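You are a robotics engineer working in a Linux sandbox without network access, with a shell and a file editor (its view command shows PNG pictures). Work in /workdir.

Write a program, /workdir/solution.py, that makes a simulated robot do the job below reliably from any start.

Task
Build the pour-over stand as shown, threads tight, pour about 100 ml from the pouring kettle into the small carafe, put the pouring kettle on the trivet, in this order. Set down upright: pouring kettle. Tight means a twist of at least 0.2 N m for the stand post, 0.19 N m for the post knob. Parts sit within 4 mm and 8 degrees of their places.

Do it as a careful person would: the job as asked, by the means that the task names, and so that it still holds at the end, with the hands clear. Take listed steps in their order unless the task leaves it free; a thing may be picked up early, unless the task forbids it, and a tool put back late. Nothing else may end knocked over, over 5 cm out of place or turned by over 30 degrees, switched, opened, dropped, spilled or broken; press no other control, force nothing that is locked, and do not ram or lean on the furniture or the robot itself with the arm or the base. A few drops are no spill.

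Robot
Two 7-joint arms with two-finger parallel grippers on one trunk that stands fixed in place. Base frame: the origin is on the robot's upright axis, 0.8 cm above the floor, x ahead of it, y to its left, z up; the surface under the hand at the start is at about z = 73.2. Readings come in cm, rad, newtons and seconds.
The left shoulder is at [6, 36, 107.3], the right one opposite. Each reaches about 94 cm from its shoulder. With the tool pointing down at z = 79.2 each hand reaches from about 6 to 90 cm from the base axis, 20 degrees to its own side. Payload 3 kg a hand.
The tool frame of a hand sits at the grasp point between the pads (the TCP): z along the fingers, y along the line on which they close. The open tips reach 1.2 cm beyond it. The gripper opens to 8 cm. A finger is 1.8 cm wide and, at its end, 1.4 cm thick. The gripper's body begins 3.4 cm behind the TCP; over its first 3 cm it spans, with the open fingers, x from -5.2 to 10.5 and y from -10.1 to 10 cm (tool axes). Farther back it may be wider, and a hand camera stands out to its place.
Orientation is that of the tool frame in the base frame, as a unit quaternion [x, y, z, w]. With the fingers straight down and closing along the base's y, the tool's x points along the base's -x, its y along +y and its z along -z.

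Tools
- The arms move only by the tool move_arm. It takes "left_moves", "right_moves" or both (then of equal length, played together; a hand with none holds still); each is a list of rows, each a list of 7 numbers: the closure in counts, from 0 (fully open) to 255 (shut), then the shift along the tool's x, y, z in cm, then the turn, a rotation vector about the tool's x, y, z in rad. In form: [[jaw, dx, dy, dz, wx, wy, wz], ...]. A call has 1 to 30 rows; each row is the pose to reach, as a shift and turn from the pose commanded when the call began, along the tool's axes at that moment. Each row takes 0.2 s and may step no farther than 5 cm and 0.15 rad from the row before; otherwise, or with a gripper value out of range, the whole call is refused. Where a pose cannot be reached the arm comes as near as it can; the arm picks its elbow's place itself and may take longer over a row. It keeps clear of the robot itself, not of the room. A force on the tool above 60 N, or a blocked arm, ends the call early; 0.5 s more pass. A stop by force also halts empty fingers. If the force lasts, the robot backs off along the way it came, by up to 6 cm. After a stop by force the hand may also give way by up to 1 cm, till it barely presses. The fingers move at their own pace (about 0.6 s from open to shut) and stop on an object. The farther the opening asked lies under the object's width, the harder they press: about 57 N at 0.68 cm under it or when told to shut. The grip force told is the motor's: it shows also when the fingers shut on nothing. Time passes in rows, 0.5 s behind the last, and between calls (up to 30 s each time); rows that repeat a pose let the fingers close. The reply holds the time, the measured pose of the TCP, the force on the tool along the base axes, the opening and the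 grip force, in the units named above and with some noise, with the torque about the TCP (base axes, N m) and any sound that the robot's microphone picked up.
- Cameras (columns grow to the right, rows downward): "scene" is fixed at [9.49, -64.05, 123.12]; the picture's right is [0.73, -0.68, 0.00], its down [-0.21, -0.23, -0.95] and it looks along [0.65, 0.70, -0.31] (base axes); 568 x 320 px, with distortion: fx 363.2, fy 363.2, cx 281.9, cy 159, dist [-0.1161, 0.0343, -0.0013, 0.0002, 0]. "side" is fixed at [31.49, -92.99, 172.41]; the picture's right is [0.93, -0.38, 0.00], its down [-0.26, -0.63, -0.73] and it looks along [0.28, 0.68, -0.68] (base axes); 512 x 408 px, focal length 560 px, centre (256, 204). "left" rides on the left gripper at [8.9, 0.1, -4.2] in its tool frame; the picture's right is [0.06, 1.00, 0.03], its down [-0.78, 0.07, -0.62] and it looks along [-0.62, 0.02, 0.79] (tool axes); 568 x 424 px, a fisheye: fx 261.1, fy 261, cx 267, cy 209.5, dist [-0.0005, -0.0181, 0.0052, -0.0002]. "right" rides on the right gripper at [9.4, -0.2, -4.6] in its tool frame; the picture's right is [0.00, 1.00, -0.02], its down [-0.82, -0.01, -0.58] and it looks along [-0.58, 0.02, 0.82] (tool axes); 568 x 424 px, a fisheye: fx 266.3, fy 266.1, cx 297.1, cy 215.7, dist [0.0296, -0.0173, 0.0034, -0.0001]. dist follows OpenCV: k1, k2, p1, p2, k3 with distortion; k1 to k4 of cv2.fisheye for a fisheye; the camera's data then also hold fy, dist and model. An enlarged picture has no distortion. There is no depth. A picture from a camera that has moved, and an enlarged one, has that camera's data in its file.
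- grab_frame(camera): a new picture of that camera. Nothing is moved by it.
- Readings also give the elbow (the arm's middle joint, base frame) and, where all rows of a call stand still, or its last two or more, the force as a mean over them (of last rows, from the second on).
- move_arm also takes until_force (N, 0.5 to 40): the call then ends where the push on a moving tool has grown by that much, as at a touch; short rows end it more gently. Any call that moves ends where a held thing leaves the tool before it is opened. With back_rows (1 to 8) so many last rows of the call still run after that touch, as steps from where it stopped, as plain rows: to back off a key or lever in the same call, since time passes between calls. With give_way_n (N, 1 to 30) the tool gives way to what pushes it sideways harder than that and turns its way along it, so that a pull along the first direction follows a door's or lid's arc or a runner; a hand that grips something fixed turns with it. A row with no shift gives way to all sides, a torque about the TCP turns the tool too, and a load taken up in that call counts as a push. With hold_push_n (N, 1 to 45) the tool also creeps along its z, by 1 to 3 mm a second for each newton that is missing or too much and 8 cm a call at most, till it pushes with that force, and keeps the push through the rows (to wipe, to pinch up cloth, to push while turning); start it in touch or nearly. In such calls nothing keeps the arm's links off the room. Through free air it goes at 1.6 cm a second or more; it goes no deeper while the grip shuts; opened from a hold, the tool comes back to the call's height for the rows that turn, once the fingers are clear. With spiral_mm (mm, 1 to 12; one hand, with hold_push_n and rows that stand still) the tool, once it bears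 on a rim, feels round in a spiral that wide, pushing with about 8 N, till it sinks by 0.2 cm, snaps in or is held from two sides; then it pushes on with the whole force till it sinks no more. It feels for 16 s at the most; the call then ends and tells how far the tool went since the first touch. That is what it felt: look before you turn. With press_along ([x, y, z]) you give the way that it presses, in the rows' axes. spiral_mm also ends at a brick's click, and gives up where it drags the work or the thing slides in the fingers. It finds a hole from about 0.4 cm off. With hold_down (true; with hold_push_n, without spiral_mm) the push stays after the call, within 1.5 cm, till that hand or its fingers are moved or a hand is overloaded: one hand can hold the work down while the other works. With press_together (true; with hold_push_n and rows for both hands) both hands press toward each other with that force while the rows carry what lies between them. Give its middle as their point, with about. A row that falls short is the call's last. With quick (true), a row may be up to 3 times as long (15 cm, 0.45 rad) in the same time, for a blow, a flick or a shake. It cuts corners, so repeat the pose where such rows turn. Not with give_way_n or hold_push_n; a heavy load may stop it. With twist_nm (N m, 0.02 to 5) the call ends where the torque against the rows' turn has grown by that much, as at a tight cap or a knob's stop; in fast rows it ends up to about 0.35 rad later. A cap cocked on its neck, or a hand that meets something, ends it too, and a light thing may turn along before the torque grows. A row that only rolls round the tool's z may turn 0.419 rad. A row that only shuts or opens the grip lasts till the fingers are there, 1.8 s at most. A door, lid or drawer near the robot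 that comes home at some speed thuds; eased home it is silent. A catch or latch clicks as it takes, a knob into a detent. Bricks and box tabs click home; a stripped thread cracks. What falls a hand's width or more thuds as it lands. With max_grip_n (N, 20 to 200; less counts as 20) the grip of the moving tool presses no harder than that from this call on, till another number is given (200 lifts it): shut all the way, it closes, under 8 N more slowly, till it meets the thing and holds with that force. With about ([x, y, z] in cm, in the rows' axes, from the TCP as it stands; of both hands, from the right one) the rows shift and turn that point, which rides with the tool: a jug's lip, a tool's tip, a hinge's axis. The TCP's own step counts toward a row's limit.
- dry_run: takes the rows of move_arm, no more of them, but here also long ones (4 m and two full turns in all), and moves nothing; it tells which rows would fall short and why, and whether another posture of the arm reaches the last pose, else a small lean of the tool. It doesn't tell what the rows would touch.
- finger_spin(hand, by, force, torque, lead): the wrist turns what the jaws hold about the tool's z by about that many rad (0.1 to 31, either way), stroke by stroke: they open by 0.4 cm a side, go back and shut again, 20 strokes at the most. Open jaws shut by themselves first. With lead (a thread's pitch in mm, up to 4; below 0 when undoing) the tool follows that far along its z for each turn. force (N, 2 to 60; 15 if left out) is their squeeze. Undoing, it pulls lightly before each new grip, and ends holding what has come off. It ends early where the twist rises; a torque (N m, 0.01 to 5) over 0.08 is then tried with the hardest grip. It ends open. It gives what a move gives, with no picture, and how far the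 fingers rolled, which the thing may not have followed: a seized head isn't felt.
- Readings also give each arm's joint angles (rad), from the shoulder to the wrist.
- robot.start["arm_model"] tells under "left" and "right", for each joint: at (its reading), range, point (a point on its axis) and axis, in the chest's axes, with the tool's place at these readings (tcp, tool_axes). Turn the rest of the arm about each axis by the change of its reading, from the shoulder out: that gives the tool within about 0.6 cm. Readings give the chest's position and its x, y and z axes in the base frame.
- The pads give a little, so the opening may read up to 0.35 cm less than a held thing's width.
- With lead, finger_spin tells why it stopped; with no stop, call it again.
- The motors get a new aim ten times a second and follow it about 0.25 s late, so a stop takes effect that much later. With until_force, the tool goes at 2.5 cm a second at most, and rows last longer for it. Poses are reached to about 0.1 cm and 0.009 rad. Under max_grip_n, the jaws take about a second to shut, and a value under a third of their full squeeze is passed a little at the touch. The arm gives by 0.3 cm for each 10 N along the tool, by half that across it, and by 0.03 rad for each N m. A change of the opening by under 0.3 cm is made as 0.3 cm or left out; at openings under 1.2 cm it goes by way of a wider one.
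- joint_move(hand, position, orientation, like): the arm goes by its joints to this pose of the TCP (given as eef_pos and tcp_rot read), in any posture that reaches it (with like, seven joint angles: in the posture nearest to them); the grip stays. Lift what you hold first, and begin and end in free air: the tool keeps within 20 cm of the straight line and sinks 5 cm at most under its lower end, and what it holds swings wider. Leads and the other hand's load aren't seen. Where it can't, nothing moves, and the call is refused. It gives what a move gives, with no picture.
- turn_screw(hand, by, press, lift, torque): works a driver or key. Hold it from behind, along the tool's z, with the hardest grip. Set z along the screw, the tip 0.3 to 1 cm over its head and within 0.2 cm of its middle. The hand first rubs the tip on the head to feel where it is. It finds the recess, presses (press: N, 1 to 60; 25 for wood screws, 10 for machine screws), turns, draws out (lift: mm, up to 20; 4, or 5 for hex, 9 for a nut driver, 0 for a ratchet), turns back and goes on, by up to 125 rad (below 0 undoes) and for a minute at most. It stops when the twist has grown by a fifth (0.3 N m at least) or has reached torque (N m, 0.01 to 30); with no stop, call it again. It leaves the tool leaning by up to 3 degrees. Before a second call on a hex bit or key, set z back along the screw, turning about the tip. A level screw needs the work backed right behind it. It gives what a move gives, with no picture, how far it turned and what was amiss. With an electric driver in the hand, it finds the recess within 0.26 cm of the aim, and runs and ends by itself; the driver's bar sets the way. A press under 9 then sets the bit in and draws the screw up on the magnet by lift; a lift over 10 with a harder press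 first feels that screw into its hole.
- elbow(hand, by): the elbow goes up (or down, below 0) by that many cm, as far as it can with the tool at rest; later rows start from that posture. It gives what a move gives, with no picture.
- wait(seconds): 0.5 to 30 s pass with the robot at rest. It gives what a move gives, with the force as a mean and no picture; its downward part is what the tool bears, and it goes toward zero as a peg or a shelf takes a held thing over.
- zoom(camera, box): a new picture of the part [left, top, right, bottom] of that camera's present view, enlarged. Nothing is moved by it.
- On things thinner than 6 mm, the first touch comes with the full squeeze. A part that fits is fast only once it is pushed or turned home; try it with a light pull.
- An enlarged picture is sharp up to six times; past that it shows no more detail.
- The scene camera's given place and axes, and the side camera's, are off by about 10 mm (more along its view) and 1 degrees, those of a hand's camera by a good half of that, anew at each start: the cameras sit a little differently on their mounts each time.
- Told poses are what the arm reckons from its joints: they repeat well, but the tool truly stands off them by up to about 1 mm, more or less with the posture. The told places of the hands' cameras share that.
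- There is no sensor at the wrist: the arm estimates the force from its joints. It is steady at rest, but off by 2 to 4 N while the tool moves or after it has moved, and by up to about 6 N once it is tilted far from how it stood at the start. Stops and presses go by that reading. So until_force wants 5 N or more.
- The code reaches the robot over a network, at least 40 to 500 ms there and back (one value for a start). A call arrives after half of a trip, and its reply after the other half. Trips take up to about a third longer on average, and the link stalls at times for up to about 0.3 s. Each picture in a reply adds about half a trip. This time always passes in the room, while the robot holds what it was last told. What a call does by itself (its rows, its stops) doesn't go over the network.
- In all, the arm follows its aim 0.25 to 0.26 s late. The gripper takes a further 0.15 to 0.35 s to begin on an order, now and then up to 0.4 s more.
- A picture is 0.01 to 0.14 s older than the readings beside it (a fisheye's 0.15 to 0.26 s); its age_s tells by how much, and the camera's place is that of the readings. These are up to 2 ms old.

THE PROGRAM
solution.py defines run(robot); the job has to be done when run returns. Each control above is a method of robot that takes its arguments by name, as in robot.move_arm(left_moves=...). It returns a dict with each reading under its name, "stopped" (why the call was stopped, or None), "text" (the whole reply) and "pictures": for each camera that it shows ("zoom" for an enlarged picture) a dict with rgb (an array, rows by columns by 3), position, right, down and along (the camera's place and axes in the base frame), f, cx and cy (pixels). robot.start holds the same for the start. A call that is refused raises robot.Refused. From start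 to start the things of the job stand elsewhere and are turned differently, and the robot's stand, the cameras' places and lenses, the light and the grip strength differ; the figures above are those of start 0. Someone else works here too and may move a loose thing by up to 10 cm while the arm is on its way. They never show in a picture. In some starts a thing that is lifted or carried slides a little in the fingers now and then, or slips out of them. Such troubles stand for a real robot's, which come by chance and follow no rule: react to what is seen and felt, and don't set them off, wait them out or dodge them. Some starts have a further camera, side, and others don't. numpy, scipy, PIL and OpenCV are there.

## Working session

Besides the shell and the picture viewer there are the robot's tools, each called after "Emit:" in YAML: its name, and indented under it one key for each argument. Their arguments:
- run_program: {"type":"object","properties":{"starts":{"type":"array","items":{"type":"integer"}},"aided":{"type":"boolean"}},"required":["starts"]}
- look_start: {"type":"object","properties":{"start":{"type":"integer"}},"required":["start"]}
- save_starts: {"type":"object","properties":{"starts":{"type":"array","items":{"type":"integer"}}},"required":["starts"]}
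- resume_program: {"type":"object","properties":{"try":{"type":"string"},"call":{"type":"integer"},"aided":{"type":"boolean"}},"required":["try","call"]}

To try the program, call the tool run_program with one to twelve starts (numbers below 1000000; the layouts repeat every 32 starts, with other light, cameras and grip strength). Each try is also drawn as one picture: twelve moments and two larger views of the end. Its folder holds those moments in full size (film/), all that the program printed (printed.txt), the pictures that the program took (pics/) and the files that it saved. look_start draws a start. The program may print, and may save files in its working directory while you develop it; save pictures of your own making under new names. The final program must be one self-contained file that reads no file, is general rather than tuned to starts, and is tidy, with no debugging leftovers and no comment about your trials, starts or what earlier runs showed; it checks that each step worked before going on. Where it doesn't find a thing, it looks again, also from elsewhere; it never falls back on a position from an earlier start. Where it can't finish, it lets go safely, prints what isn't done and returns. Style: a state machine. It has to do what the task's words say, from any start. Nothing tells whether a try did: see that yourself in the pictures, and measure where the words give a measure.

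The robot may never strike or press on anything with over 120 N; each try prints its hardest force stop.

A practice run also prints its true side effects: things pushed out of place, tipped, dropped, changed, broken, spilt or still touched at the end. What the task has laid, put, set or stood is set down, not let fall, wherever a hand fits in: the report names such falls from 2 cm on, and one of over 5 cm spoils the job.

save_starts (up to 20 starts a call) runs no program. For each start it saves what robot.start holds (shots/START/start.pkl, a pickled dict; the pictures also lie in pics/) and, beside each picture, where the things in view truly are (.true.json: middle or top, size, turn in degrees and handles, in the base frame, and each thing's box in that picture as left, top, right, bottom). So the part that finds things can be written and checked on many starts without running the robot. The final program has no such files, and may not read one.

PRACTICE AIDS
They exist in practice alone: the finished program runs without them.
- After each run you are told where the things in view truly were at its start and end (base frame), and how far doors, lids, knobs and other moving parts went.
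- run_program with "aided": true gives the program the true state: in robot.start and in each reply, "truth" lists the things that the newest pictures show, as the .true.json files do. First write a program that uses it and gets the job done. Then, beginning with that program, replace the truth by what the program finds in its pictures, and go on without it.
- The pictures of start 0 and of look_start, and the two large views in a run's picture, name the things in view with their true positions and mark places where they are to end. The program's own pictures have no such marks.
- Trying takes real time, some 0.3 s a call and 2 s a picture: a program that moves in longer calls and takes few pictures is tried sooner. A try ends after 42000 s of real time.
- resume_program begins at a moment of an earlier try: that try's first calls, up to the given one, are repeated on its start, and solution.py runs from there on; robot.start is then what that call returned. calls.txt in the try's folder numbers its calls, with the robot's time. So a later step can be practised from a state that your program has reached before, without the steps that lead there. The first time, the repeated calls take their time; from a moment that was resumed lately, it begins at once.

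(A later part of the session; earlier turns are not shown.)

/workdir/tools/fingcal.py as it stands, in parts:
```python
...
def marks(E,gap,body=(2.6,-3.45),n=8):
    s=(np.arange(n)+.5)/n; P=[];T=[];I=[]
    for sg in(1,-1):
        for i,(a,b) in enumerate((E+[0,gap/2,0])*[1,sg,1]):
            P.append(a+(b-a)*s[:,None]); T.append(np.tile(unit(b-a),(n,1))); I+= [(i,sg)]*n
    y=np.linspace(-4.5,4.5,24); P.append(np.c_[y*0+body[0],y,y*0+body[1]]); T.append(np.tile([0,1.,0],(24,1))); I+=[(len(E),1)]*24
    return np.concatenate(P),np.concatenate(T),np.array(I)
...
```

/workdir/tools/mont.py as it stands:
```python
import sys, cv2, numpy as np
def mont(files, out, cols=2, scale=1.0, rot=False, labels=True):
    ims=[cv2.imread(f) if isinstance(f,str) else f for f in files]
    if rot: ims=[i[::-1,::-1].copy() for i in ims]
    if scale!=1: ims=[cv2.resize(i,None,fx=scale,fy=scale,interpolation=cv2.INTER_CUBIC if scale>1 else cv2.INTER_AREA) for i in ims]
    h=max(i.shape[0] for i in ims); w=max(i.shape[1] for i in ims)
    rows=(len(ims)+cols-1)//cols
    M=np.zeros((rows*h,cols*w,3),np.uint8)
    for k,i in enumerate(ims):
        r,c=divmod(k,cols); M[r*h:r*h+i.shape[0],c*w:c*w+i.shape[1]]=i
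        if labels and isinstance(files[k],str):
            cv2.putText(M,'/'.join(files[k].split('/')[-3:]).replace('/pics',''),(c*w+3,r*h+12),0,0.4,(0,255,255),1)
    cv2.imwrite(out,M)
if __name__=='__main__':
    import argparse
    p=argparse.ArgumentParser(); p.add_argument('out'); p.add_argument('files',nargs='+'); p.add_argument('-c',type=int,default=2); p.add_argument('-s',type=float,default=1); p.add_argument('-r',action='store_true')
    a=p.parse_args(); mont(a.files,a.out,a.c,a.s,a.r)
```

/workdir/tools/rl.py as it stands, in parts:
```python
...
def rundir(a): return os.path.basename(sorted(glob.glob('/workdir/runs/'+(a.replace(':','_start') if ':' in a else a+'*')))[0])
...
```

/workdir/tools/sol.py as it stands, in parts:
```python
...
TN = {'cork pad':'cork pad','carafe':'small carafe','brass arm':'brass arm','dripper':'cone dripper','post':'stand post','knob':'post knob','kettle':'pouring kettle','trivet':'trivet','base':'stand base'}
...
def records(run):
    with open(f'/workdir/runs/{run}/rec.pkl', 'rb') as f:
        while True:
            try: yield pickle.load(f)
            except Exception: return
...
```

```bash
cd /workdir && sed -n 420,540p src/h_job.py; cat src/c_things.py
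```

```text
            hand.glide([way_out if hand.held else frame(place(way_out), way_out[:3, 2], hand.tool[:3, 0])], 0.2)

    def make_way(self, hand):
        """Parks the other arm at its side, unless it holds something."""
        other = self.planner.other(hand)
        posture = np.array([0.55 * other.outward * other.chain.axes[0, 2], -0.5, 0, 1.8, 0, 1.7, np.clip(other.q[6], -2, 0.5)])
        if not other.held and abs(other.q - posture).max() > 0.25:
            self.travel(other, other.chain.forward(posture[None])[0][0], posture)

    def stroke(self, length, torque, push):
        """Turns what the fingers hold clockwise, with a push that keeps the base from turning along. It is tight if it
        withstands the torque four times running, or if it drags the pressed base round, which takes more than a tight twist."""
        hand, scene = self.hand, self.scene
        yaw = yaw_of(scene.poses["base"])
        for angle, step, twist in [(length, min(length / 7, 0.16), min(torque, 0.32)),
                                   (0.2, 0.03, torque), (0.13, 0.02, torque), (0.13, 0.02, torque)]:
            wound = hand.wound()
            withstood = "torque" in (hand.roll(angle, step, hold_push_n=push, twist_nm=twist) or "")
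            self.screwed += max(hand.wound() - wound, 0)
            self.measure(hand, "base")
            telling = self.to_go < STROKE and (withstood or angle < 0.3)
            dragged = wrap(yaw - yaw_of(scene.poses["base"])) > (0.06 if telling else 0.14)
            dev("twist", withstood=withstood, drag=np.degrees(wrap(yaw - yaw_of(scene.poses["base"]))), to_go=self.to_go)  # DEV
            if dragged or not withstood:
                return dragged
        return True

    def square_arm(self):
        """While the tight knob is held, the other hand nudges the brass arm's ring to right over the carafe."""
        scene, covers, seat = self.scene, self.covers("brass arm"), self.scene.seat("brass arm")
        for _ in range(3):
            pictures = [hand.look(self.outline("brass arm")) for hand in self.hands]
            poses = [fit(scene.shapes["brass arm"], at, pictures, (0.15, 0.15, 0.1, 0.005, 0.01, 0.1), covers, at, (0.4, 0.2, 0.1))
                     for at in seat @ turn(z=np.arange(-0.12, 0.05, 0.04))]
            merit = [scene.likeness("brass arm", at, pictures, covers) or 0 for at in poses]
            yaw = yaw_of(inverse(seat) @ poses[np.argmax(merit)])
            dev("square", yaw=np.degrees(yaw), like=max(merit))  # DEV
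            if yaw > -0.015 or max(merit) < 0.7:
                return
            self.helper.follow([seat @ turn(z=min(-yaw, 0.06)) @ inverse(seat) @ self.helper.tool], 0.05, until_force=12)

    def centre_ring(self):
        """Draws the ring back over the carafe by the dripper in it, if setting that in has pushed the brass arm the loosening way."""
        base = self.scene.poses["base"]
        aside = (inverse(base) @ self.pose_of("dripper"))[1, 3]
        dev("ring", aside=aside)  # DEV
        if aside > 0.25:
            self.hand.follow([pose(-aside * base[:3, 1]) @ self.hand.tool], 0.035, until_force=8)

    def tip(self, tilt, leeway=0.0):
        """Turns the kettle about the tip of its spout to this tilt, unless it is within the leeway of it."""
        hand = self.hand
        now = -np.arcsin((hand.tool @ hand.hold)[2, 0])
        if abs(tilt - now) > leeway:
            tilts = np.linspace(now, tilt, int(abs(tilt - now) / 0.1) + 2)[1:]
            hand.glide([self.planner.pouring(yaw_of(self.goal), each) @ inverse(hand.hold) for each in tilts], 0.2)

    def pose_of(self, name):
        return self.hand.tool @ self.hand.hold if name == self.hand.held else self.scene.poses[name]

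    def outline(self, *names):
        """Points round these things, for a picture to take in."""
        points = np.concatenate([apply(self.pose_of(name), self.scene.shapes[name].hull) for name in names])
        return (points + 1.2 * AROUND[:, None]).reshape(-1, 3)

    def covers(self, name):
        """What may hide a thing."""
        held = self.hand.held
        return self.scene.solids(name) + ([(self.scene.shapes[held], self.pose_of(held))] if held not in (None, name) else [])

    def measure(self, hand, *names, picture=None):
        """Sets the poses of resting things by a picture from close by."""
        scene, picture = self.scene, picture or hand.look(self.outline(*names))
        for name in names:
            covers = self.covers(name)
            poses = [scene.refit(name, scene.poses[name], [picture], covers, wide + (0.8, 0.4, 0.2, 0.12)) for wide in ((), (2, 1.2))]
            near, far = (scene.likeness(name, at, [picture], covers) for at in poses)
            if near is not None:
                at, likeness = (poses[1], far) if far and far > max(near + 0.08, 1) else (poses[0], near)
                dev("measure", name=name, at=at, by=place(at) - place(scene.poses[name]), like=likeness, wide=likeness != near or None)  # DEV
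                if likeness < (0.9 if name in ("base", "post", "brass arm") else 0.7) - 0.04 * self.troubles:
                    raise Trouble(f"the {name} is not where it was", "base" if name in scene.built else name)
                scene.move(name, at)

    def check_surroundings(self, hand):
        """Makes sure that the loose things in view still stand where they were seen."""
        load = [(self.scene.shapes[hand.held], self.pose_of(hand.held))] if hand.held else []
        doubted = self.scene.moved([hand.look()], load) if self.troubles < 3 else []
        if moved := [name for name in doubted if name in self.scene.moved([hand.look(self.outline(name))], load)]:
            raise Trouble(f"the {moved[0]} has been moved", *moved)

    def dropped(self):
        return abs(self.hand.gap - self.width) > 0.35

    def off_goal(self):
        return place(self.hand.tool @ self.hand.hold) - place(self.goal)

    def measure_hold(self, leeway=0.0):
        """Sees how the thing sits in the fingers, and notes a change beyond the leeway. Gives the angle by which it has turned."""
        hand, name, scene = self.hand, self.name, self.scene
        if self.dropped():
            raise Trouble(f"the {name} has left the fingers")
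        likeness, hold = seen = scene.refit_held(name, hand.hold, hand.look(self.outline(name)))
        if likeness < 1.0:
            likeness, hold = max(seen, scene.refit_held(name, hand.hold, hand.look(), True), key=lambda seen: seen[0])
        change = hold @ inverse(hand.hold)  # DEV
        dev("hold", name=name, at=hand.tool @ hold, by=place(change), rot=np.degrees(rotvec(change)), like=likeness)  # DEV
        if likeness < 0.7 - 0.1 * self.troubles:
            raise Trouble(f"the {name} is not seen in the fingers")
        angle, hull = apart(hand.hold, hold)[1], scene.shapes[name].hull
        if norm(apply(hold, hull) - apply(hand.hold, hull)).max() > leeway:
            hand.hold = hold
        return angle


def run(robot):
    Job(robot).run()
from b_shapes import *


# ---------------------------------------------------------------- the things of the job, each with its foot at z = 0

PLAIN, BLACK, WHITE, WOOD, WARM, GREEN, GLASS = range(7)

BASE_TOP, RECESS_FLOOR, STUD_TOP, STUD_X, RECESS_X = 1.8, 1.4, 3.0, -6.04, 3.25
SPAN = RECESS_X - STUD_X
THREAD_LEAD, DRIPPER_TOP = 0.15, 7.1
PAD_FLOOR, POST_SHOULDER, POST_TOP, ARM_TOP, HUB_TOP, FLANGE, TRIVET_TOP = 1.0, 14.8, 17.9, 1.0, 2.0, 2.0, 0.8
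CARAFE_INSIDE = [(1.7, 9.0), (2.4, 7.0), (3.0, 4.6), (2.95, 1.4), (2.15, 0.35), (0, 0.35)]
KETTLE_INSIDE = [(3.1, 10.0), (4.0, 0.9), (3.9, 0.3), (0, 0.3)]
HANDLE = frame([-8.8, 0, 2.25], [1.15, 0, 6.15], [1, 0, 0])
SPOUT = [(4.0, 1.6, 0.55), (4.9, 1.65, 0.55), (5.6, 2.1, 0.55), (6.2, 3.1, 0.53), (6.75, 4.8, 0.5), (7.15, 6.5, 0.48),
         (7.6, 7.9, 0.46), (8.3, 8.95, 0.44), (9.1, 9.42, 0.43), (9.8, 9.45, 0.42), (10.7, 9.15, 0.4)]
FINGER_EDGES = np.array([[(0.873, 0.943, -0.35), (0.873, 0.943, 0.85)], [(0.883, 1.432, -0.35), (0.883, 1.432, 0.8)],
                         [(0.712, 0.3, 1.215), (0.712, 1.2, 1.215)], [(-0.813, 0.2, -0.455), (-0.813, 0.75, -0.455)],
                         [(0.975, 1.644, -0.7), (0.975, 2.487, -2.0)], [(1.038, 2.526, -2.3), (1.038, 2.526, -3.1)],
                         [(-0.942, 0.889, -0.6), (-0.942, 1.369, -1.5)], [(1.405, -1.0, -3.321), (1.405, 0.8, -3.321)]])


def finger_wire(gap):
    """The edges of the fingers and the palm that the hand's camera sees, in the tool's frame."""
    one = FINGER_EDGES + [0, gap / 2, 0]
    return Wire(np.concatenate([one, one * [1, -1, 1]]), 0.15)


def build_shapes():
    corners = [(x, y, 1.8) for x in (-7.45, 7.45) for y in (-4.2, 4.2)]
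    base = plate(corners, [(None, 0), (0, 0), (0, BASE_TOP - 0.06)])
    recess = plate([(RECESS_X, 0, 3.08)], [(0, BASE_TOP), (0, RECESS_FLOOR), (None, RECESS_FLOOR)])
    ring = plate([(SPAN, 0, 2.3)], [(0, 0), (0, ARM_TOP)])
    blade = plate([(0, 0, 1.3), (SPAN, 0, 2.95)], [(0, 0), (0, ARM_TOP - 0.04)])
    return {
        "room": Wire([[(0, -70, 0), (0, 0, 0)], [(0, 0, 0), (45, 0, 0)], [(8, 4.1, 16.9), (45, 4.1, 16.9)],
                      [(8, 4.1, 16.9), (8, 30, 16.9)]], 1.0),
        "leaflet": Wire([[(0, -21, 0.2), (0, 21, 0.2)], [(0, 21, 0.2), (14, 21, 26.4)], [(0, -21, 0.2), (14, -21, 26.4)],
                         [(14, -21, 26.4), (14, 21, 26.4)]], 1.0),
        "base": Shape((np.concatenate([base, recess]), BLACK),
                      (lathe([(0.47, BASE_TOP), (0.45, STUD_TOP), (0, STUD_TOP)], shift(STUD_X), 16), PLAIN)),
        "trivet": Shape((lathe([(0, 0), (5, 0), (5, 0.7), (0, TRIVET_TOP)], sides=64), BLACK)),
        "cork pad": Shape((lathe([(0, 0), (3, 0), (3, 1), (2.95, 1.4), (2.8, 1.4), (2.6, PAD_FLOOR), (0, PAD_FLOOR)]), WARM),
                          fine=0.1),
        "carafe": Shape((lathe([(0, 0), (2.5, 0), (3.28, 1.3), (3.33, 2.5), (3.34, 4.6), (3.0, 5.8), (2.47, 7.4), (2.02, 9),
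                                (2.03, 10.3), (2.22, 11), (2.45, 11.85), (2.61, 11.89), (2.68, 12.08), (2.61, 12.22),
                                (2.47, 12.28), (2.33, 12.22), (2.3, 12.04), (1.73, 10.3)] + CARAFE_INSIDE), GLASS)),
        "post": Shape((lathe([(0, 0), (1.9, 0), (1.9, 0.3), (1.2, 1.3)], sides=32), WARM),
                      (lathe([(1.1, 1.3), (1.1, POST_SHOULDER), (0.5, POST_SHOULDER)], sides=32), WOOD),
                      (lathe([(0.5, POST_SHOULDER), (0.48, POST_TOP), (0, POST_TOP)], sides=24), PLAIN), fine=0.15),
        "brass arm": Shape((np.concatenate([ring[:1], blade, ring[::-1]]), WARM),
                           (lathe([(1.3, ARM_TOP), (1.3, HUB_TOP), (0.62, HUB_TOP), (0.56, 0)], sides=32), WARM), fine=0.15),
        "knob": Shape((lathe([(0, 0), (1.39, 0), (1.39, 1.35), (1.18, 1.72), (0.6, 1.86), (0, 1.9)], sides=32), BLACK), fine=0.1),
        "dripper": Shape((lathe([(0, 0), (2.2, 0), (2.2, FLANGE), (2.9, FLANGE), (2.9, 2.5), (2.35, 2.5), (2.45, 2.85),
                                 (4.68, 6.92), (4.5, 7.05)], sides=64), GREEN),
                         (lathe([(4.5, 7.05), (2.1, 2.9), (0.7, 0.6)], sides=64), WHITE)),
        "kettle": Shape((lathe([(0, 0), (4.1, 0), (4.22, 0.9), (3.3, 9.8)], sides=64), WHITE),
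                        (lathe([(3.3, 9.8), (3.35, 10.1)] + KETTLE_INSIDE, sides=64), PLAIN),
                        (lathe([(0, 0), (1.02, 0), (1.02, 6.25), (0, 6.25)], HANDLE, 24), WOOD),
                        (tube([(-7.6, 8.4, 0.38), (-7.2, 8.85, 0.38), (-6.7, 9.05, 0.38), (-3.6, 8.7, 0.38)]), BLACK),
                        (tube(SPOUT), WHITE)),
    }


def pinches(point, tilts, depth=0.0, rise=0.0):
    """Tool poses that close along y on a point, leaning from straight down by these degrees, either way round."""
    tilts = np.radians(tilts)
    poses = shift(z=rise * abs(np.sin(tilts))) @ pose(point) @ turn(y=np.pi - tilts) @ shift(z=-depth)
    return np.concatenate([poses, poses @ turn(z=np.pi)])


@dataclass
class Part:
    """Where a thing goes and how it is held: pinches for each width, of which the very first is the best."""
    parent: str
    seat: np.ndarray
    entry: float
    play: float
    holds: dict
    thread: float = 0.0
    grip: float = 200.0
    round: bool = True

    def __post_init__(self):
        self.grasps = np.concatenate([grasps for group in self.holds.values() for grasps in group])
        self.widths = np.repeat(list(self.holds), [sum(map(len, group)) for group in self.holds.values()])
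        self.openings = np.minimum(self.widths + self.play, 8)
        self.for_seat = np.arange(len(self.grasps)) < (1 if self.thread else np.sum(self.widths == self.widths[0]))


PARTS = {
    "cork pad": Part("base", shift(RECESS_X, 0, RECESS_FLOOR), entry=0.4, play=1.7, grip=40, holds={
        5.85: [pinches(UP, [0, 15, 30, 45], 0.85, 0.5)]}),
    "carafe": Part("cork pad", shift(z=PAD_FLOOR), entry=0.5, play=2.1, grip=40, holds={
        5.2: [pinches(11.55 * UP, [0, 15]), pinches(11.5 * UP, [30, 50, 70], 0.2)]}),
    "post": Part("base", shift(STUD_X, 0, BASE_TOP), entry=0.6, play=1.5, thread=0.6, holds={
        2.1: [pinches(14.9 * UP, [0])[:1]]
        + [pinches(z * UP, [45, 60, 75, 90, 110, 130], 0.2 + z / 30) for z in (3, 6.5, 10, 13.5)]}),
    "brass arm": Part("post", shift(z=POST_SHOULDER), entry=3.1, play=1.65, round=False, holds={
        2.55: [turn(z=a) @ pinches(2.32 * UP, [0, -13, 13, -26, 26], 0.1, 0.6) for a in (1.57, 1.17, 1.97, 0)]}),
    "knob": Part("post", shift(z=POST_SHOULDER + HUB_TOP), entry=0.3, play=1.75, thread=0.8, holds={
        2.65: [pinches(0.75 * UP, [0, 15, 30, 45], 0.75, 0.7)]}),
    "dripper": Part("brass arm", shift(SPAN, 0, -1.3), entry=2.3, play=2.0, grip=40, holds={
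        0.5: [shift(0, 3.95, 5.85) @ turn(x=-0.49) @ pinches(0 * UP, [0, -20, 20, -40, 40], 0, 0.3)]}),
    "kettle": Part("trivet", shift(z=TRIVET_TOP), entry=1.0, play=1.9, round=False, holds={
        2.0: [HANDLE @ turn(z=side * a) @ pinches(4.9 * UP, tilts, 0.3)
              for a, tilts in ((1.2, [50, 70]), (1.02, [37, 60]), (0.8, [20]), (0.3, [10, 50])) for side in (1, -1)],
        6.85: [turn(z=a) @ pinches(9.0 * UP, [0, -20, 20]) for a in (0, -0.8, 0.8)]}),
}
```

```bash
cd /workdir && cat src/e_kinematics.py; cat tools/ay2.py; cat tools/yawt.py; cat tools/calls.py
```

```text
from d_vision import *


# ---------------------------------------------------------------- the robot

STRETCHED, STROKE = 0.6, 4.0


def filled(low, high, radius, margin=0.0):
    """Balls (x, y, z, radius) that fill a box."""
    ticks = [np.linspace(a + radius, b - radius, int((b - a - 2 * radius) / (1.3 * radius) + 1.9)) for a, b in zip(low, high)]
    return np.stack(np.meshgrid(*ticks, radius + margin), -1).reshape(-1, 4)


FINGER = np.concatenate([filled((-0.9, 0, -0.9), (0.9, 1.43, 1.2), 0.5), filled((-1.05, 1.0, -3.4), (1.05, 2.55, -1.0), 0.75)])
PALM = np.concatenate([filled((-3.1, -10.2, -10.8), (3.1, 10.2, -3.4), 1.9, 0.5),
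                       filled((-5.2, -1.6, -8.1), (-2.0, 1.6, -4.4), 1.6, 0.6),
                       filled((3.0, -1.6, -8.6), (11.8, 1.6, -3.5), 1.6, 0.6)])
HAND_BULK = np.array([(0, 0, -26, 5.5), (0, 0, -20, 5.5), (0, 0, -14, 5.5), (0, 0, -7, 5), (0, -6, -7, 4.7), (0, 6, -7, 4.7),
                      (9, 0, -6, 2.9), (0, 0, -1, 2.5)])
FOREARM = np.array([(38, 0, 9), (30, 0, 6.5), (23, 0, 6.5), (16, 5, 6), (8, 8, 5.3), (0, 8, 5.5), (8, 0, 5), (0, 0, 6)])


def hand_balls(gap):
    """Balls that fill the fingers and then the palm, in the tool's frame."""
    finger = FINGER + [0, gap / 2, 0, 0]
    return np.concatenate([finger, finger * [1, -1, 1, 1], PALM])


class Chain:
    """One arm's joints, from the robot's arm model. Works on many postures at once."""

    def __init__(self, start, side):
        model = start["arm_model"][side]
        chest = pose(start["chest position"], np.transpose(start["chest axes"]))
        self.home = np.array(model["at"])
        self.low, self.high = np.transpose(model["range"])
        self.points = apply(chest, model["point"])
        self.axes = unit(model["axis"]) @ chest[:3, :3].T
        self.tool = chest @ frame(model["tcp"], model["tool_axes"][2], model["tool_axes"][0])
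        self.forearm = FOREARM[:, :2] * [1, -1] * np.sign((self.points[3] - self.points[4]) @ self.axes[4])
        self.cross = np.array([np.cross(np.eye(3), axis) for axis in self.axes])

    def forward(self, q):
        """The tool's pose, and a point on each joint's axis with that axis."""
        rotation, offset = np.tile(np.eye(3), (len(q), 1, 1)), np.zeros((len(q), 3))
        points, axes = np.empty((2, len(q), 7, 3))
        for j, cross in enumerate(self.cross):
            angle = (q[:, j] - self.home[j])[:, None, None]
            points[:, j], axes[:, j] = rotation @ self.points[j] + offset, rotation @ self.axes[j]
            rotation = rotation @ (np.eye(3) + np.sin(angle) * cross + (1 - np.cos(angle)) * (cross @ cross))
            offset = points[:, j] - rotation @ self.points[j]
        return pose(offset, rotation) @ self.tool, points, axes

    def bulk(self, q):
        """Middles and radii of coarse balls round the forearm and then the hand."""
        tools, points, axes = self.forward(q)
        forearm = points[:, 4:5] + self.forearm @ axes[:, 4:6]
        return np.concatenate([forearm, apply(tools, HAND_BULK[:, :3])], 1), np.r_[FOREARM[:, 2], HAND_BULK[:, 3]]

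    def step(self, q, goals, damping=1e-4, drift=None):
        """The least joint motion toward the goals (as the robot's own solver takes it), and the error before it."""
        tools, points, axes = self.forward(q)
        error = np.concatenate([(place(goals) - place(tools)) / 100, rotvec(goals @ inverse(tools))], -1)[..., None]
        across = np.concatenate([np.cross(axes, place(tools)[:, None] - points) / 100, axes], -1)
        jacobian = np.swapaxes(across, 1, 2)
        drift = np.zeros(q.shape + (1,)) if drift is None else drift[..., None]
        change = (across @ np.linalg.solve(jacobian @ across + damping * np.eye(6), error - jacobian @ drift) + drift)[..., 0]
        return change * np.minimum(1, 0.5 / (norm(change)[:, None] + 1e-9)), norm(error[:, :3, 0]) * 100 + norm(error[:, 3:, 0]) * 10

    def slack(self, q):
        """How far each posture is from a joint's end or from a stretched arm."""
        return np.minimum(np.minimum(q - self.low, self.high - q).min(-1), q[..., 3] - STRETCHED)

    def track(self, q, goals, rounds=4):
        """The postures after short straight moves to the goals, and their slack (below 0 if they don't arrive)."""
        for _ in range(rounds):
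            change, miss = self.step(q, goals)
            q = q + change
        return q, np.where(miss < 0.3, self.slack(q), -1)

    def solve(self, goals, rounds=24):
        """Several postures for each goal that keep off the joints' ends, and their slack."""
        seeds = np.array([(0, 0.2, 0, 1.8, 0, 1.2, 0.7), (0, 0.2, 0, 1.8, 0, 1.2, -2.2), (0.3, 0.4, 0, 1.9, -1.7, 1.0, 0.7),
                          (0.3, 0.4, 0, 1.9, -1.7, 1.0, -2.2), (-0.3, 0.4, 0, 1.9, 1.7, 1.0, 0.7), (-0.3, 0.4, 0, 1.9, 1.7, 1.0, -2.2)])
        q, goals = np.tile(seeds, (len(goals), 1)), np.repeat(goals, len(seeds), 0)
        away = place(goals) - self.points[0]
        q[:, 0] += self.axes[0, 2] * np.arctan2(away[:, 1], away[:, 0])
        low = np.where(np.arange(7) == 3, STRETCHED, self.low)
        for _ in range(rounds):
            drift = np.maximum(self.low + 0.7 - q, 0) - np.maximum(q - self.high + 0.7, 0)
            drift[:, 2] -= 0.2 * q[:, 2]
            q = np.clip(q + self.step(q, goals, 2e-3, 0.5 * drift)[0], low, self.high)
        q, slack = self.track(q, goals, 3)
        return q.reshape(-1, len(seeds), 7), slack.reshape(-1, len(seeds))


class Trouble(Exception):
    """A step did not work out; lost names the things that have to be looked for anew."""

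    def __init__(self, message, *lost):
        super().__init__(message)
        self.lost = lost


class Hand:
    """One arm of the robot with its gripper and camera, and what it holds."""

    def __init__(self, robot, side):
        self.robot, self.side, self.chain = robot, side, Chain(robot.start, side)
        self.outward = np.sign(self.chain.points[0, 1])
        self.held = self.hold = self.way_out = None
        self.note(robot.start)
        self.camera = Camera(robot.start["pictures"][side], self.tool)
        self.jaw = 0

    def note(self, reply):
        """Takes in the readings of a reply, and gives the reason why its call was stopped."""
        self.reply = reply
        self.tool = pose(self.reading("eef_pos"), Rotation.from_quat(self.reading("tcp_rot")).as_matrix())
        self.q, self.gap = np.array(self.reading("joint angles")), self.reading("finger_gap")
        return reply.get("stopped")

    def reading(self, name):
        return self.reply[f"{self.side}_{name}"]

    def play(self, steps, **options):
        rows = [[self.jaw, *row] for row in np.c_[place(steps), rotvec(steps)].tolist()]
        return self.note(self.robot.move_arm(**{f"{self.side}_moves": rows}, **options))

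    def stay(self, rows, **options):
        return self.play(shift(np.zeros(rows)), **options)

    def grip(self, opening, force=200):
        self.jaw = round(255 * (1 - opening / 8))
        self.stay(1, max_grip_n=force)

    def follow(self, waypoints, pace, **options):
        """Goes smoothly through the poses, at that share of the top speed. Gives the reason for a stop."""
        way = np.array([self.tool, *waypoints])
        far, angle = apart(way[:-1], way[1:])
        marks = np.r_[0, np.cumsum(np.maximum(far / 5, angle / 0.15) / pace + 1e-6)]
        calls = int(marks[-1] / 17) + 1
        rows = int(marks[-1] / calls * np.pi / 2) + 1
        eased = (1 - np.cos(np.pi * np.minimum(np.arange(1, rows + 3) / rows, 1))) / 2
        start = way[0]
        for call in range(calls):
            index = np.interp((call + eased) / calls * marks[-1], marks, np.arange(len(way)))
            i = np.minimum(index.astype(int), len(way) - 2)
            poses = blend(way[i], way[i + 1], (index - i)[:, None])
            if stopped := self.play(inverse(start) @ poses, **options):
                return stopped
            start = poses[-1]
        return None

    def glide(self, waypoints, pace, **options):
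        """Follows the poses through free air, and makes sure of arriving."""
        stopped = self.follow(waypoints, pace, **options)
        far, angle = apart(self.tool, waypoints[-1])
        if stopped or far > 1.2 or angle > 0.06:
            raise Trouble(f"the {self.side} hand did not arrive: {stopped or 'out of reach'}")

    def swing(self, start, goal):
        """Goes by the joints from one posture to another; a long or refused move is halved, a short refused one goes by rows."""
        tool, length = self.chain.forward(goal[None])[0][0], abs(goal - start)[:6].max()
        if length < 1.2:
            orientation = Rotation.from_matrix(tool[:3, :3]).as_quat()
            with suppress(self.robot.Refused):
                if stopped := self.note(self.robot.joint_move(hand=self.side, position=place(tool).tolist(),
                                                              orientation=orientation.tolist(), like=goal.tolist())):
                    raise Trouble(f"the {self.side} hand did not arrive: {stopped}")
                return
        if length < 0.2:
            self.glide(self.chain.forward(np.linspace(start, goal, 5)[1:])[0], 0.3, until_force=12)
        else:
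            self.swing(start, (start + goal) / 2)
            self.swing((start + goal) / 2, goal)

    def roll(self, angle, step, lift=0.0, **options):
        """Draws back by the lift and turns about the tool's z, by at most that step in each row."""
        return self.play(shift(z=-lift) @ turn(z=np.r_[0, np.linspace(0, angle, int(abs(angle) / step) + 2)]), **options)

    def wound(self):
        """How far the wrist has come in a stroke that lies in the middle of its range."""
        chain = self.chain
        return np.sign(chain.axes[6] @ chain.tool[:3, 2]) * (self.q[6] - (chain.low[6] + chain.high[6]) / 2) + STROKE / 2

    def press_down(self, force, rows, **options):
        return self.stay(rows, hold_push_n=force, press_along=(-self.tool[2, :3]).tolist(), **options)

    def look(self, points=None):
        """A picture enlarged round the points, or the camera's whole view."""
        box = None if points is None else self.camera.box(self.tool, points)
        if box is None:
            return Picture(self.robot.grab_frame(camera=self.side)["pictures"][self.side], self.camera, self.gap)
        return Picture(self.robot.zoom(camera=self.side, box=box)["pictures"]["zoom"], self.camera, self.gap)
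"""ay2.py RUN...: true arm yaw relative to base through the knob step"""
from rl import *
for a in sys.argv[1:]:
  for d in sorted(glob.glob(f'/workdir/runs/{a}_*'),key=lambda d:int(d.split('start')[1])):
    out=[]; last=None; by=None
    for r in records(os.path.basename(d)):
        if r[0]!='pic': continue
        m=r[2]; T=m['truth']
        k=[x for x in (T.get('stand base') or {}) if 'turn' in x or 'yaw' in x]
        if k: by=T['stand base'][k[0]]; key=k[0]
        if 'brass arm' in m['built'] and 'brass arm' in T and by is not None:
            y=round((T['brass arm'][key]-by+180)%360-180)
            tag=m['step'][0][:2]+m['state'][:3]
            if not last or y!=last[1]: out.append(f"{tag if not last or tag!=last[0] else ''}{y:+d}"); last=tag,y
    if out: print(a,d.split('start')[1],*out)
"""yawt.py RUN:START: true yaws relative to base from the end of knob screwing on"""
from rl import *
for a in sys.argv[1:]:
    last=None; rows=[]; t=0
    for r in records(rundir(a)):
        if r[0]=='call': t=r[3].get('time_s',t)
        if r[0]=='dev' and r[1] in('square',): rows.append('   square %.1f'%r[2]['yaw'])
        if r[0]!='pic': continue
        m=r[2]; T={k:m['truth'][v] for k,v in TN.items() if v in m['truth']}; C={k:np.array(v['centre']) for k,v in T.items()}
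        yaw=lambda n:next(v for k,v in T[n].items() if 'yaw' in k or 'turn' in k) if n in T else None
        if m['step'] and m['step'][0] in ('knob','dripper','water','kettle'):
            row=tuple(yaw(n) for n in ('base','post','brass arm','knob'))+tuple(tuple(C[n][:2]) if n in C else None for n in ('brass arm','dripper'))
            if row!=last: rows.append('p%d t%.0f %s %s base %s post %s arm %s knob %s %s %s'%(r[3],t,m['step'][0],m['state'],*row)); last=row
    k=max(i for i,x in enumerate(rows) if 'square' in x)
    print(a); print('\n'.join(rows[k-3:]).replace('np.float64',''))
"""calls.py RUN first last [full]"""
import sys; sys.path.insert(0,'/workdir/tools')
from sol import *
import glob
run=os.path.basename(glob.glob('/workdir/runs/'+sys.argv[1]+('' if 'start' in sys.argv[1] else '*'))[0]); a,b=int(sys.argv[2]),int(sys.argv[3]); n=0
for r in records(run):
    if r[0]=='snap': n=r[3]
    if r[0]=='call':
        n+=1
        if a<=n<=b:
            name,k,q=r[1:]
            s='left' if 'left' in str(k.get('hand',''))+str(list(k))+str(k.get('camera')) else 'right'
            if 'L' in sys.argv: s='left'
            if 'R' in sys.argv: s='right'
            if 'full' in sys.argv: print(n,name,{x:y for x,y in k.items() if 'moves' not in x},q['text']); continue
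            print(n,name,s[0],*[f'{x}={y}' for x,y in k.items() if x in('by','torque','until_force','twist_nm','max_grip_n','spiral_mm')],'t',q.get('time_s'),*[q.get(f'{s}_{x}') for x in ('eef_pos','force','torque','finger_gap')],(q.get('stopped') or '')[:40])
```

```bash
cd /workdir && grep -n "def backstop" -A28 src/g_planner.py; cd tools; cat rl.py | head -60; python ay2.py 052 053
```

```text
301:    def backstop(self, hand):
302-        """A pose in which shut fingers bar the brass arm's ring from turning, clear of the other hand as it spins."""
303-        bearing, slope, roll = (np.radians(v.ravel()) for v in np.meshgrid(range(75, 136, 15), [3, 15, 27], range(-90, 91, 30)))
304-        tools, ahead = frame(0 * UP, slanting(bearing, slope), -UP) @ turn(z=roll), heading(bearing)
305-        corners = apply(tools, [(x, y, 1.2) for x in (-0.7, 0.7) for y in (-1.3, 1.3)])
306-        tools = self.scene.seat("brass arm") @ pose(
307-            [SPAN, 0, 0.3] - ahead * (3.4 + np.sum(corners * ahead[:, None], -1).max(1))[:, None]
308-            - UP * corners[..., 2].mean(1)[:, None] * 0.5) @ tools
309-        balls = np.r_[PALM, HAND_BULK[:3]]
310-        middles = apply(inverse(self.other(hand).tool) @ tools, balls[:, :3])
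311-        swept = (np.maximum(norm(middles[..., :2]) - 11.2, middles[..., 2] + 2.2) - balls[:, 3]).min(1)
312-        cost, postures = self.reach(hand, tools, 0, ["brass arm"], back=BACK_OFF, alone=False)
313-        cost += (strain(swept + 1, 1) + abs(bearing - 1.77) + 0.5 * abs(roll))[:, None] + self.detour(hand, cost, postures)
314-        return self.cheapest(cost, postures, tools, "steady the brass arm")
315-
316-    def route(self, hand, goal):
317-        """Postures that lead to the goal posture by straight moves of the joints, through free air."""
318-        chain, ends = hand.chain, np.array([hand.q, goal])
319-        tools = chain.forward(ends)[0]
320-        inward = unit(([25, 0, 0] + 0.5 * chain.points[0] - place(tools)) * [1, 1, 0])
321-        nodes = [ends, [(turned, -0.3, 0, 1.8, 0, 1.5, ends[:, 6].mean()) for turned in (-0.5, 0, 0.5)]]
322-        for offset in (UP + 0.1 * inward, UP + inward, 0.3 * UP + inward, 0.5 * UP - tools[:, :3, 2]):
323-            q = ends
324-            for far in (6, 13, 20, 28):
325-                q, slack = chain.track(q, pose(unit(offset) * far) @ tools, 5)
326-                nodes.append(q[slack > 0.03])
327-        nodes.append(np.linspace(*ends, 60) + self.chance.normal(0, 0.4, (60, 7)))
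328-        nodes = np.concatenate(nodes)
329-
"""helpers on recorded runs"""
import sys,glob; sys.path.insert(0,'/workdir/tools')
from sol import *
from mont import mont
def rundir(a): return os.path.basename(sorted(glob.glob('/workdir/runs/'+(a.replace(':','_start') if ':' in a else a+'*')))[0])
class Fake:
    Refused=KeyError
    def __init__(s,st): s.start=st
SH={}
def job_at(run,call=None,state=None,step=None):
    """the Job as it was at the (last) snapshot with this call no., or the first with that state/step"""
    snap=None
    for r in records(rundir(run)):
        if r[0]=='start': st=r[1]
        if r[0]=='snap' and (call is None or r[3]==call) and state in (None,r[2]['state']) and step in (None,*r[2]['job']['todo'][:1]):
            snap=r
            if state or step: break
    job=D.job=Job(Fake(st)); job.scene.shapes=SH.setdefault('s',job.scene.shapes); restore(job,snap[2]); return job
def pics(run,idx=None):
    for r in records(rundir(run)):
        if r[0]=='pic' and (idx is None or r[3] in idx):
            shot=dict(r[1],rgb=cv2.imdecode(r[1]['rgb'],1)); m=r[2]
            c=Camera.__new__(Camera); c.shot,c.told,c.mount=shot,m['told'],m['mount']
            p=Picture(shot,c,m['gap']); p.meta,p.idx=m,r[3]; yield p
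def draw(p,pts,im,col=(255,0,255)):
    for u in p.project(pts):
        if np.all(abs(u)<2000): cv2.circle(im,tuple(int(round(v*8)) for v in u),4,col,-1,cv2.LINE_AA,3)
def overlay(p,items=None,plain=False):
    im=p.shot['rgb'][...,::-1].copy(); m=p.meta; S=SH.setdefault('s',None) or SH.update(s=build_shapes()) or SH['s']
    if items is None: items=list(m['poses'].items())+([(m['held'],m['tool']@m['hold'])] if m['held'] else [])
    for n,at in items*(not plain):
        X=apply(at,S[n].contour(apply(inverse(at),p.eye))[0]); draw(p,X[p.shows(X)],im)
    cv2.putText(im,'p%d %s'%(p.idx,m['state']),(5,22),0,.7,(0,255,255),2); return im
if __name__=='__main__':
    # rl.py RUN i,j,k cols scale [plain]
    idx=[int(v) for v in sys.argv[2].split(',')]
    mont([overlay(p,plain='plain' in sys.argv) for p in pics(sys.argv[1],idx)],'/workdir/tmp/a.png',int(sys.argv[3]),float(sys.argv[4]))
052 65 brCHE+0 knSCR+1 +0 -1 +4 +1 -2 -1 +0 drPIC+1
052 66 brCHE+0 knSCR+1 +2 +1 +2 +3 +1 +2
052 67 brCHE-1 knSCR+0 -1 -2 -3 +2 -3 -2 knCHE+0 drCHE-3
052 68 brCHE+0 knSCR-1 +0 -1 -2 -1 -2 -1
052 69 brCHE+0 knSCR-1 +0 -1 -2 -3 -1 -4 -3 -2 +0 knCHE+1
052 70 brCHE+0 knSCR+2 +1 +0 +1 -3 +3 -3 -2 -1 knCHE+1 drCHE+0
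052 71 brCHE-2
052 73 brCHE+1 knSCR+0 -1 +0 knCHE+1 drCHE+0
052 74 brCHE+0 knSCR+1 +2 +1 +0 +7 +0
052 75 brCHE+0 knSCR+1 +5 +1 drCHE+0
053 72 brCHE+2 knSCR+3 +2 +3 +2 +5 +2 +1
053 76 brCHE-1 knSCR-2 -1 -2 knCHE-1
053 77 brCHE+0 knSCR-1 -2 -3 +3 -1 -3 -2 knCHE+0
053 78 brCHE-1 knSCR+0 -1 +0 -1 +0 -1 +4 -1 -2
053 79 brCHE+0 knSCR+1 +0
053 96 brCHE-2 knSCR-3 -2 +3 -2 -3 -2 -1 knCHE+0
053 98 brCHE+0 knSCR-1 +1 +6 +5 +4 +6 +5 +4
053 99 brCHE+0 knSCR+1 +7 +1
053 100 brCHE+1 knSCR+2 +0
053 101 brCHE+0 knSCR-1 -2 +4 -2 knCHE+0 drCHE-1
```

```bash
cd /workdir/tools && cat > jump.py <<'E'
"""jump.py RUN:S : calls round a jump of the arm's yaw in the knob step"""
from rl import *
for a in sys.argv[1:]:
    n=0; rows=[]; last=None; by=None; marks=[]
    for r in records(rundir(a)):
        if r[0]=='snap': n=r[3]
        if r[0]=='call':
            n+=1; name,k,q=r[1:]
            s='left' if 'left' in str(k.get('hand',''))+str(list(k))+str(k.get('camera')) else 'right'
            mv=k.get(s+'_moves')
            rows.append(f"{n} {name[:4]} {s[0]} "+(f"rows{len(mv)} last{np.round(mv[-1],2).tolist()} " if mv else '')+' '.join(f'{x[:5]}={y:.2f}' for x,y in k.items() if x in('twist_nm','hold_push_n'))+f" t{q.get('time_s')} "+(f"{q.get(s+'_eef_pos')} F{q.get(s+'_force')} T{q.get(s+'_torque')[2]} gap{q.get(s+'_finger_gap')} " if mv else '')+(q.get('stopped') or '')[:20])
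        if r[0]=='pic':
            m=r[2]; T=m['truth']
            k=[x for x in (T.get('stand base') or {}) if 'turn' in x or 'yaw' in x]
            if k: by=T['stand base'][k[0]]; key=k[0]
            if m['step'] and m['step'][0]=='knob' and m['state']=='SCREW' and 'brass arm' in T:
                y=(T['brass arm'][key]-by+180)%360-180
                kn=T.get(TN['knob'],{}); po=T.get(TN['post'],{})
                rows.append(f"      arm {y:.0f} z{T['brass arm']['centre'][2]} knob {kn.get(key)} z{kn.get('centre',[0]*3)[2]} post {po.get(key)} base {by}")
                if last is not None and y-last>3: marks.append(len(rows))
                last=y
    for k in marks: print(a); print('\n'.join(rows[k-12:k+9]))
E
python jump.py 053:98 053:99 053:101
```

```text
053:98
425 move r rows21 last[255.0, 0.02, 0.06, 6.94, -0.01, 0.0, 0.0]  t882.7 [68.94, -11.22, 91.35] F[-4.7, -1.4, -0.6] T-0.1 gap0.0 
426 move l rows1 last[255.0, 0.0, 0.0, 0.0, 0.0, 0.0, 0.0]  t883.7 [73.42, 1.45, 95.23] F[-6.1, 8.1, 11.4] T0.18 gap2.68 
427 move l rows22 last[255.0, 0.0, 0.0, 0.0, -0.0, -0.0, -3.1] hold_=16.00 twist=0.32 t888.9 [73.44, 1.47, 95.15] F[-8.2, 8.3, 18.4] T0.08 gap2.65 
      arm 1 z91.9 knob 114.0 z94.9 post -97.0 base -91.0
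428 zoom l  tNone 
429 move l rows1 last[107.0, 0.0, 0.0, 0.0, 0.0, 0.0, 0.0]  t891.9 [73.44, 1.44, 95.11] F[0.7, 1.4, 1.0] T0.17 gap4.63 
430 move l rows12 last[107.0, 0.0, 0.0, -1.28, 0.0, 0.0, 2.47]  t895.1 [73.53, 1.44, 95.57] F[1.9, 1.4, 0.9] T0.11 gap4.63 
431 move l rows4 last[107.0, 0.79, 0.55, 0.4, -0.0, -0.01, 0.0]  t896.8 [72.56, 1.42, 95.18] F[1.5, -0.1, 2.0] T-0.23 gap4.63 
432 move r rows3 last[255.0, -0.04, -0.09, 0.16, 0.0, -0.0, 0.0]  t898.2 [69.16, -11.16, 91.28] F[-4.6, -0.9, -1.3] T-0.2 gap0.0 
433 move l rows1 last[255.0, 0.0, 0.0, 0.0, 0.0, 0.0, 0.0]  t900.1 [72.57, 1.49, 95.15] F[0.1, 2.2, 2.8] T0.09 gap2.68 
434 move l rows26 last[255.0, 0.0, 0.0, 0.0, -0.0, -0.0, -2.49] hold_=16.00 twist=0.32 t906.5 [72.48, 1.46, 95.08] F[-5.7, 6.7, 13.7] T0.17 gap2.68 
      arm 6 z91.7 knob -59.0 z94.6 post -97.0 base -91.0
435 zoom l  tNone 
436 move l rows1 last[107.0, 0.0, 0.0, 0.0, 0.0, 0.0, 0.0]  t909.2 [72.48, 1.47, 95.08] F[2.6, -0.1, 0.3] T0.08 gap4.68 
437 move l rows12 last[107.0, 0.0, 0.0, -1.28, 0.0, 0.0, 2.51]  t912.5 [72.53, 1.4, 95.46] F[3.0, 1.5, 2.1] T0.26 gap4.68 
438 move l rows3 last[107.0, -0.07, 0.05, 0.35, 0.0, -0.0, -0.0]  t913.9 [72.54, 1.46, 95.17] F[0.4, 0.4, 1.8] T0.14 gap4.68 
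439 move l rows1 last[255.0, 0.0, 0.0, 0.0, 0.0, 0.0, 0.0]  t915.8 [72.54, 1.48, 95.18] F[0.8, 0.3, 1.5] T0.04 gap2.7 
440 move l rows26 last[255.0, 0.0, 0.0, 0.0, -0.0, -0.0, -2.5] hold_=16.00 twist=0.32 t924.7 [72.5, 1.47, 95.06] F[-7.7, 3.5, 16.3] T0.09 gap2.7 
      arm 6 z91.7 knob 85.0 z94.5 post -97.0 base -91.0
441 zoom l  tNone 
442 move l rows1 last[107.0, 0.0, 0.0, 0.0, 0.0, 0.0, 0.0]  t927.5 [72.49, 1.47, 95.06] F[0.4, -0.6, 2.0] T0.08 gap4.61 
053:99
336 move l rows12 last[107.0, 0.0, 0.0, -1.28, 0.0, 0.0, 2.52]  t639.7 [72.55, 20.96, 95.34] F[-0.4, 0.0, 0.2] T0.11 gap4.62 
337 move l rows3 last[107.0, 0.05, -0.03, 0.34, 0.0, 0.0, 0.0]  t641.0 [72.54, 20.9, 94.96] F[-0.7, -0.1, 0.1] T-0.02 gap4.62 
338 move l rows1 last[255.0, 0.0, 0.0, 0.0, 0.0, 0.0, 0.0]  t642.9 [72.54, 20.9, 94.97] F[-0.6, -0.3, 0.2] T-0.01 gap2.62 
339 move l rows26 last[255.0, 0.0, 0.0, 0.0, -0.0, -0.0, -2.52] hold_=16.00 twist=0.32 t650.8 [72.48, 20.86, 94.83] F[-5.1, 1.2, 16.9] T0.18 gap2.51 
      arm 1 z92.2 knob 31.0 z94.4 post -83.0 base -76.0
340 zoom l  tNone 
341 move l rows1 last[107.0, 0.0, 0.0, 0.0, 0.0, 0.0, 0.0]  t653.0 [72.47, 20.87, 94.82] F[-0.3, 0.1, 0.5] T0.16 gap4.62 
342 move l rows12 last[107.0, 0.0, 0.0, -1.28, 0.0, 0.0, 2.52]  t656.2 [72.51, 20.84, 95.28] F[-0.8, 0.1, -0.9] T0.0 gap4.62 
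343 move l rows3 last[107.0, -0.07, 0.03, 0.36, 0.0, -0.0, -0.0]  t657.5 [72.55, 20.95, 94.89] F[-0.8, -0.6, -1.2] T0.1 gap4.62 
344 move l rows1 last[255.0, 0.0, 0.0, 0.0, 0.0, 0.0, 0.0]  t659.4 [72.56, 20.94, 94.9] F[-0.5, -0.7, -1.1] T0.12 gap2.62 
345 move l rows26 last[255.0, 0.0, 0.0, 0.0, -0.0, -0.0, -2.53] hold_=16.00 twist=0.32 t664.9 [72.46, 20.84, 94.76] F[0.8, -1.9, -0.1] T0.1 gap2.51 stopped in row 24 (l
      arm 7 z92.4 knob -161.0 z94.3 post -77.0 base -76.0
346 zoom l  tNone 
347 move l rows9 last[255.0, 0.0, 0.0, 0.0, 0.0, 0.0, 0.2] hold_=16.00 twist=0.38 t667.6 [72.47, 20.85, 94.76] F[-0.7, 0.9, 1.8] T-0.05 gap2.53 stopped in row 8 (le
      arm 1 z92.4 knob -166.0 z94.3 post -82.0 base -76.0
348 zoom l  tNone 
349 move l rows9 last[255.0, 0.0, 0.0, 0.0, 0.0, 0.0, 0.13] hold_=16.00 twist=0.38 t669.7 [72.46, 20.84, 94.76] F[-0.6, 1.3, 2.1] T0.05 gap2.53 stopped in row 5 (le
      arm 1 z92.4 knob -167.0 z94.3 post -83.0 base -76.0
350 zoom l  tNone 
351 move l rows9 last[255.0, 0.0, 0.0, 0.0, 0.0, 0.0, 0.13] hold_=16.00 twist=0.38 t671.7 [72.47, 20.84, 94.76] F[-0.7, 1.1, 2.1] T0.04 gap2.53 stopped in row 5 (le
      arm 1 z92.4 knob -167.0 z94.3 post -83.0 base -76.0
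053:101
429 move l rows12 last[107.0, 0.0, 0.0, -1.28, 0.0, 0.0, 2.53]  t727.1 [70.29, 11.07, 94.57] F[-0.6, 0.2, -0.2] T-0.09 gap4.61 
430 move l rows3 last[107.0, -0.02, 0.0, 0.28, 0.01, -0.0, -0.0]  t728.2 [70.29, 11.05, 94.36] F[-0.2, -0.5, 1.0] T-0.09 gap4.61 
431 move l rows1 last[255.0, 0.0, 0.0, 0.0, 0.0, 0.0, 0.0]  t729.9 [70.29, 11.06, 94.32] F[-0.3, -0.5, 0.4] T-0.12 gap2.64 
432 move l rows26 last[255.0, 0.0, 0.0, 0.0, -0.0, -0.0, -2.54] hold_=16.00 twist=0.32 t737.2 [70.39, 11.08, 94.11] F[-1.7, 1.8, 17.9] T-0.01 gap2.55 
      arm -2 z91.5 knob -158.0 z93.7 post 179.0 base -76.0
433 zoom l  tNone 
434 move l rows1 last[107.0, 0.0, 0.0, 0.0, 0.0, 0.0, 0.0]  t739.5 [70.38, 11.08, 94.11] F[-0.5, -0.1, -0.5] T0.01 gap4.65 
435 move l rows12 last[107.0, 0.0, 0.0, -1.28, 0.0, 0.0, 2.53]  t742.4 [70.32, 11.08, 94.37] F[0.2, 0.3, -0.8] T-0.02 gap4.65 
436 move l rows3 last[107.0, 0.01, 0.01, 0.16, -0.0, -0.0, 0.0]  t743.6 [70.3, 11.05, 94.27] F[-0.1, -2.0, -1.1] T-0.13 gap4.65 
437 move l rows1 last[255.0, 0.0, 0.0, 0.0, 0.0, 0.0, 0.0]  t745.3 [70.3, 11.05, 94.29] F[-0.3, -2.0, -1.0] T-0.12 gap2.66 
438 move l rows26 last[255.0, 0.0, 0.0, 0.0, -0.0, -0.0, -2.53] hold_=16.00 twist=0.32 t753.8 [70.32, 11.11, 94.02] F[-1.1, -0.1, -0.9] T-0.07 gap2.55 stopped in row 26 (l
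      arm 4 z91.7 knob -8.0 z93.7 post -175.0 base -76.0
439 zoom l  tNone 
440 move l rows9 last[255.0, 0.0, 0.0, 0.0, 0.0, 0.0, 0.2] hold_=16.00 twist=0.38 t756.6 [70.33, 11.1, 94.0] F[-2.6, 0.6, 0.7] T-0.16 gap2.55 stopped in row 8 (le
      arm -2 z91.7 knob -14.0 z93.6 post 179.0 base -76.0
441 zoom l  tNone 
442 move l rows9 last[255.0, 0.0, 0.0, 0.0, 0.0, 0.0, 0.13] hold_=16.00 twist=0.38 t758.3 [70.34, 11.1, 94.0] F[-4.8, 1.8, 0.6] T-0.08 gap2.55 stopped in row 5 (le
      arm -2 z91.7 knob -15.0 z93.6 post 179.0 base -76.0
443 zoom l  tNone 
444 move l rows9 last[255.0, 0.0, 0.0, 0.0, 0.0, 0.0, 0.13] hold_=16.00 twist=0.38 t759.9 [70.33, 11.1, 94.0] F[-3.3, 0.2, 0.9] T-0.1 gap2.55 stopped in row 5 (le
      arm -2 z91.7 knob -15.0 z93.6 post 179.0 base -76.0
```

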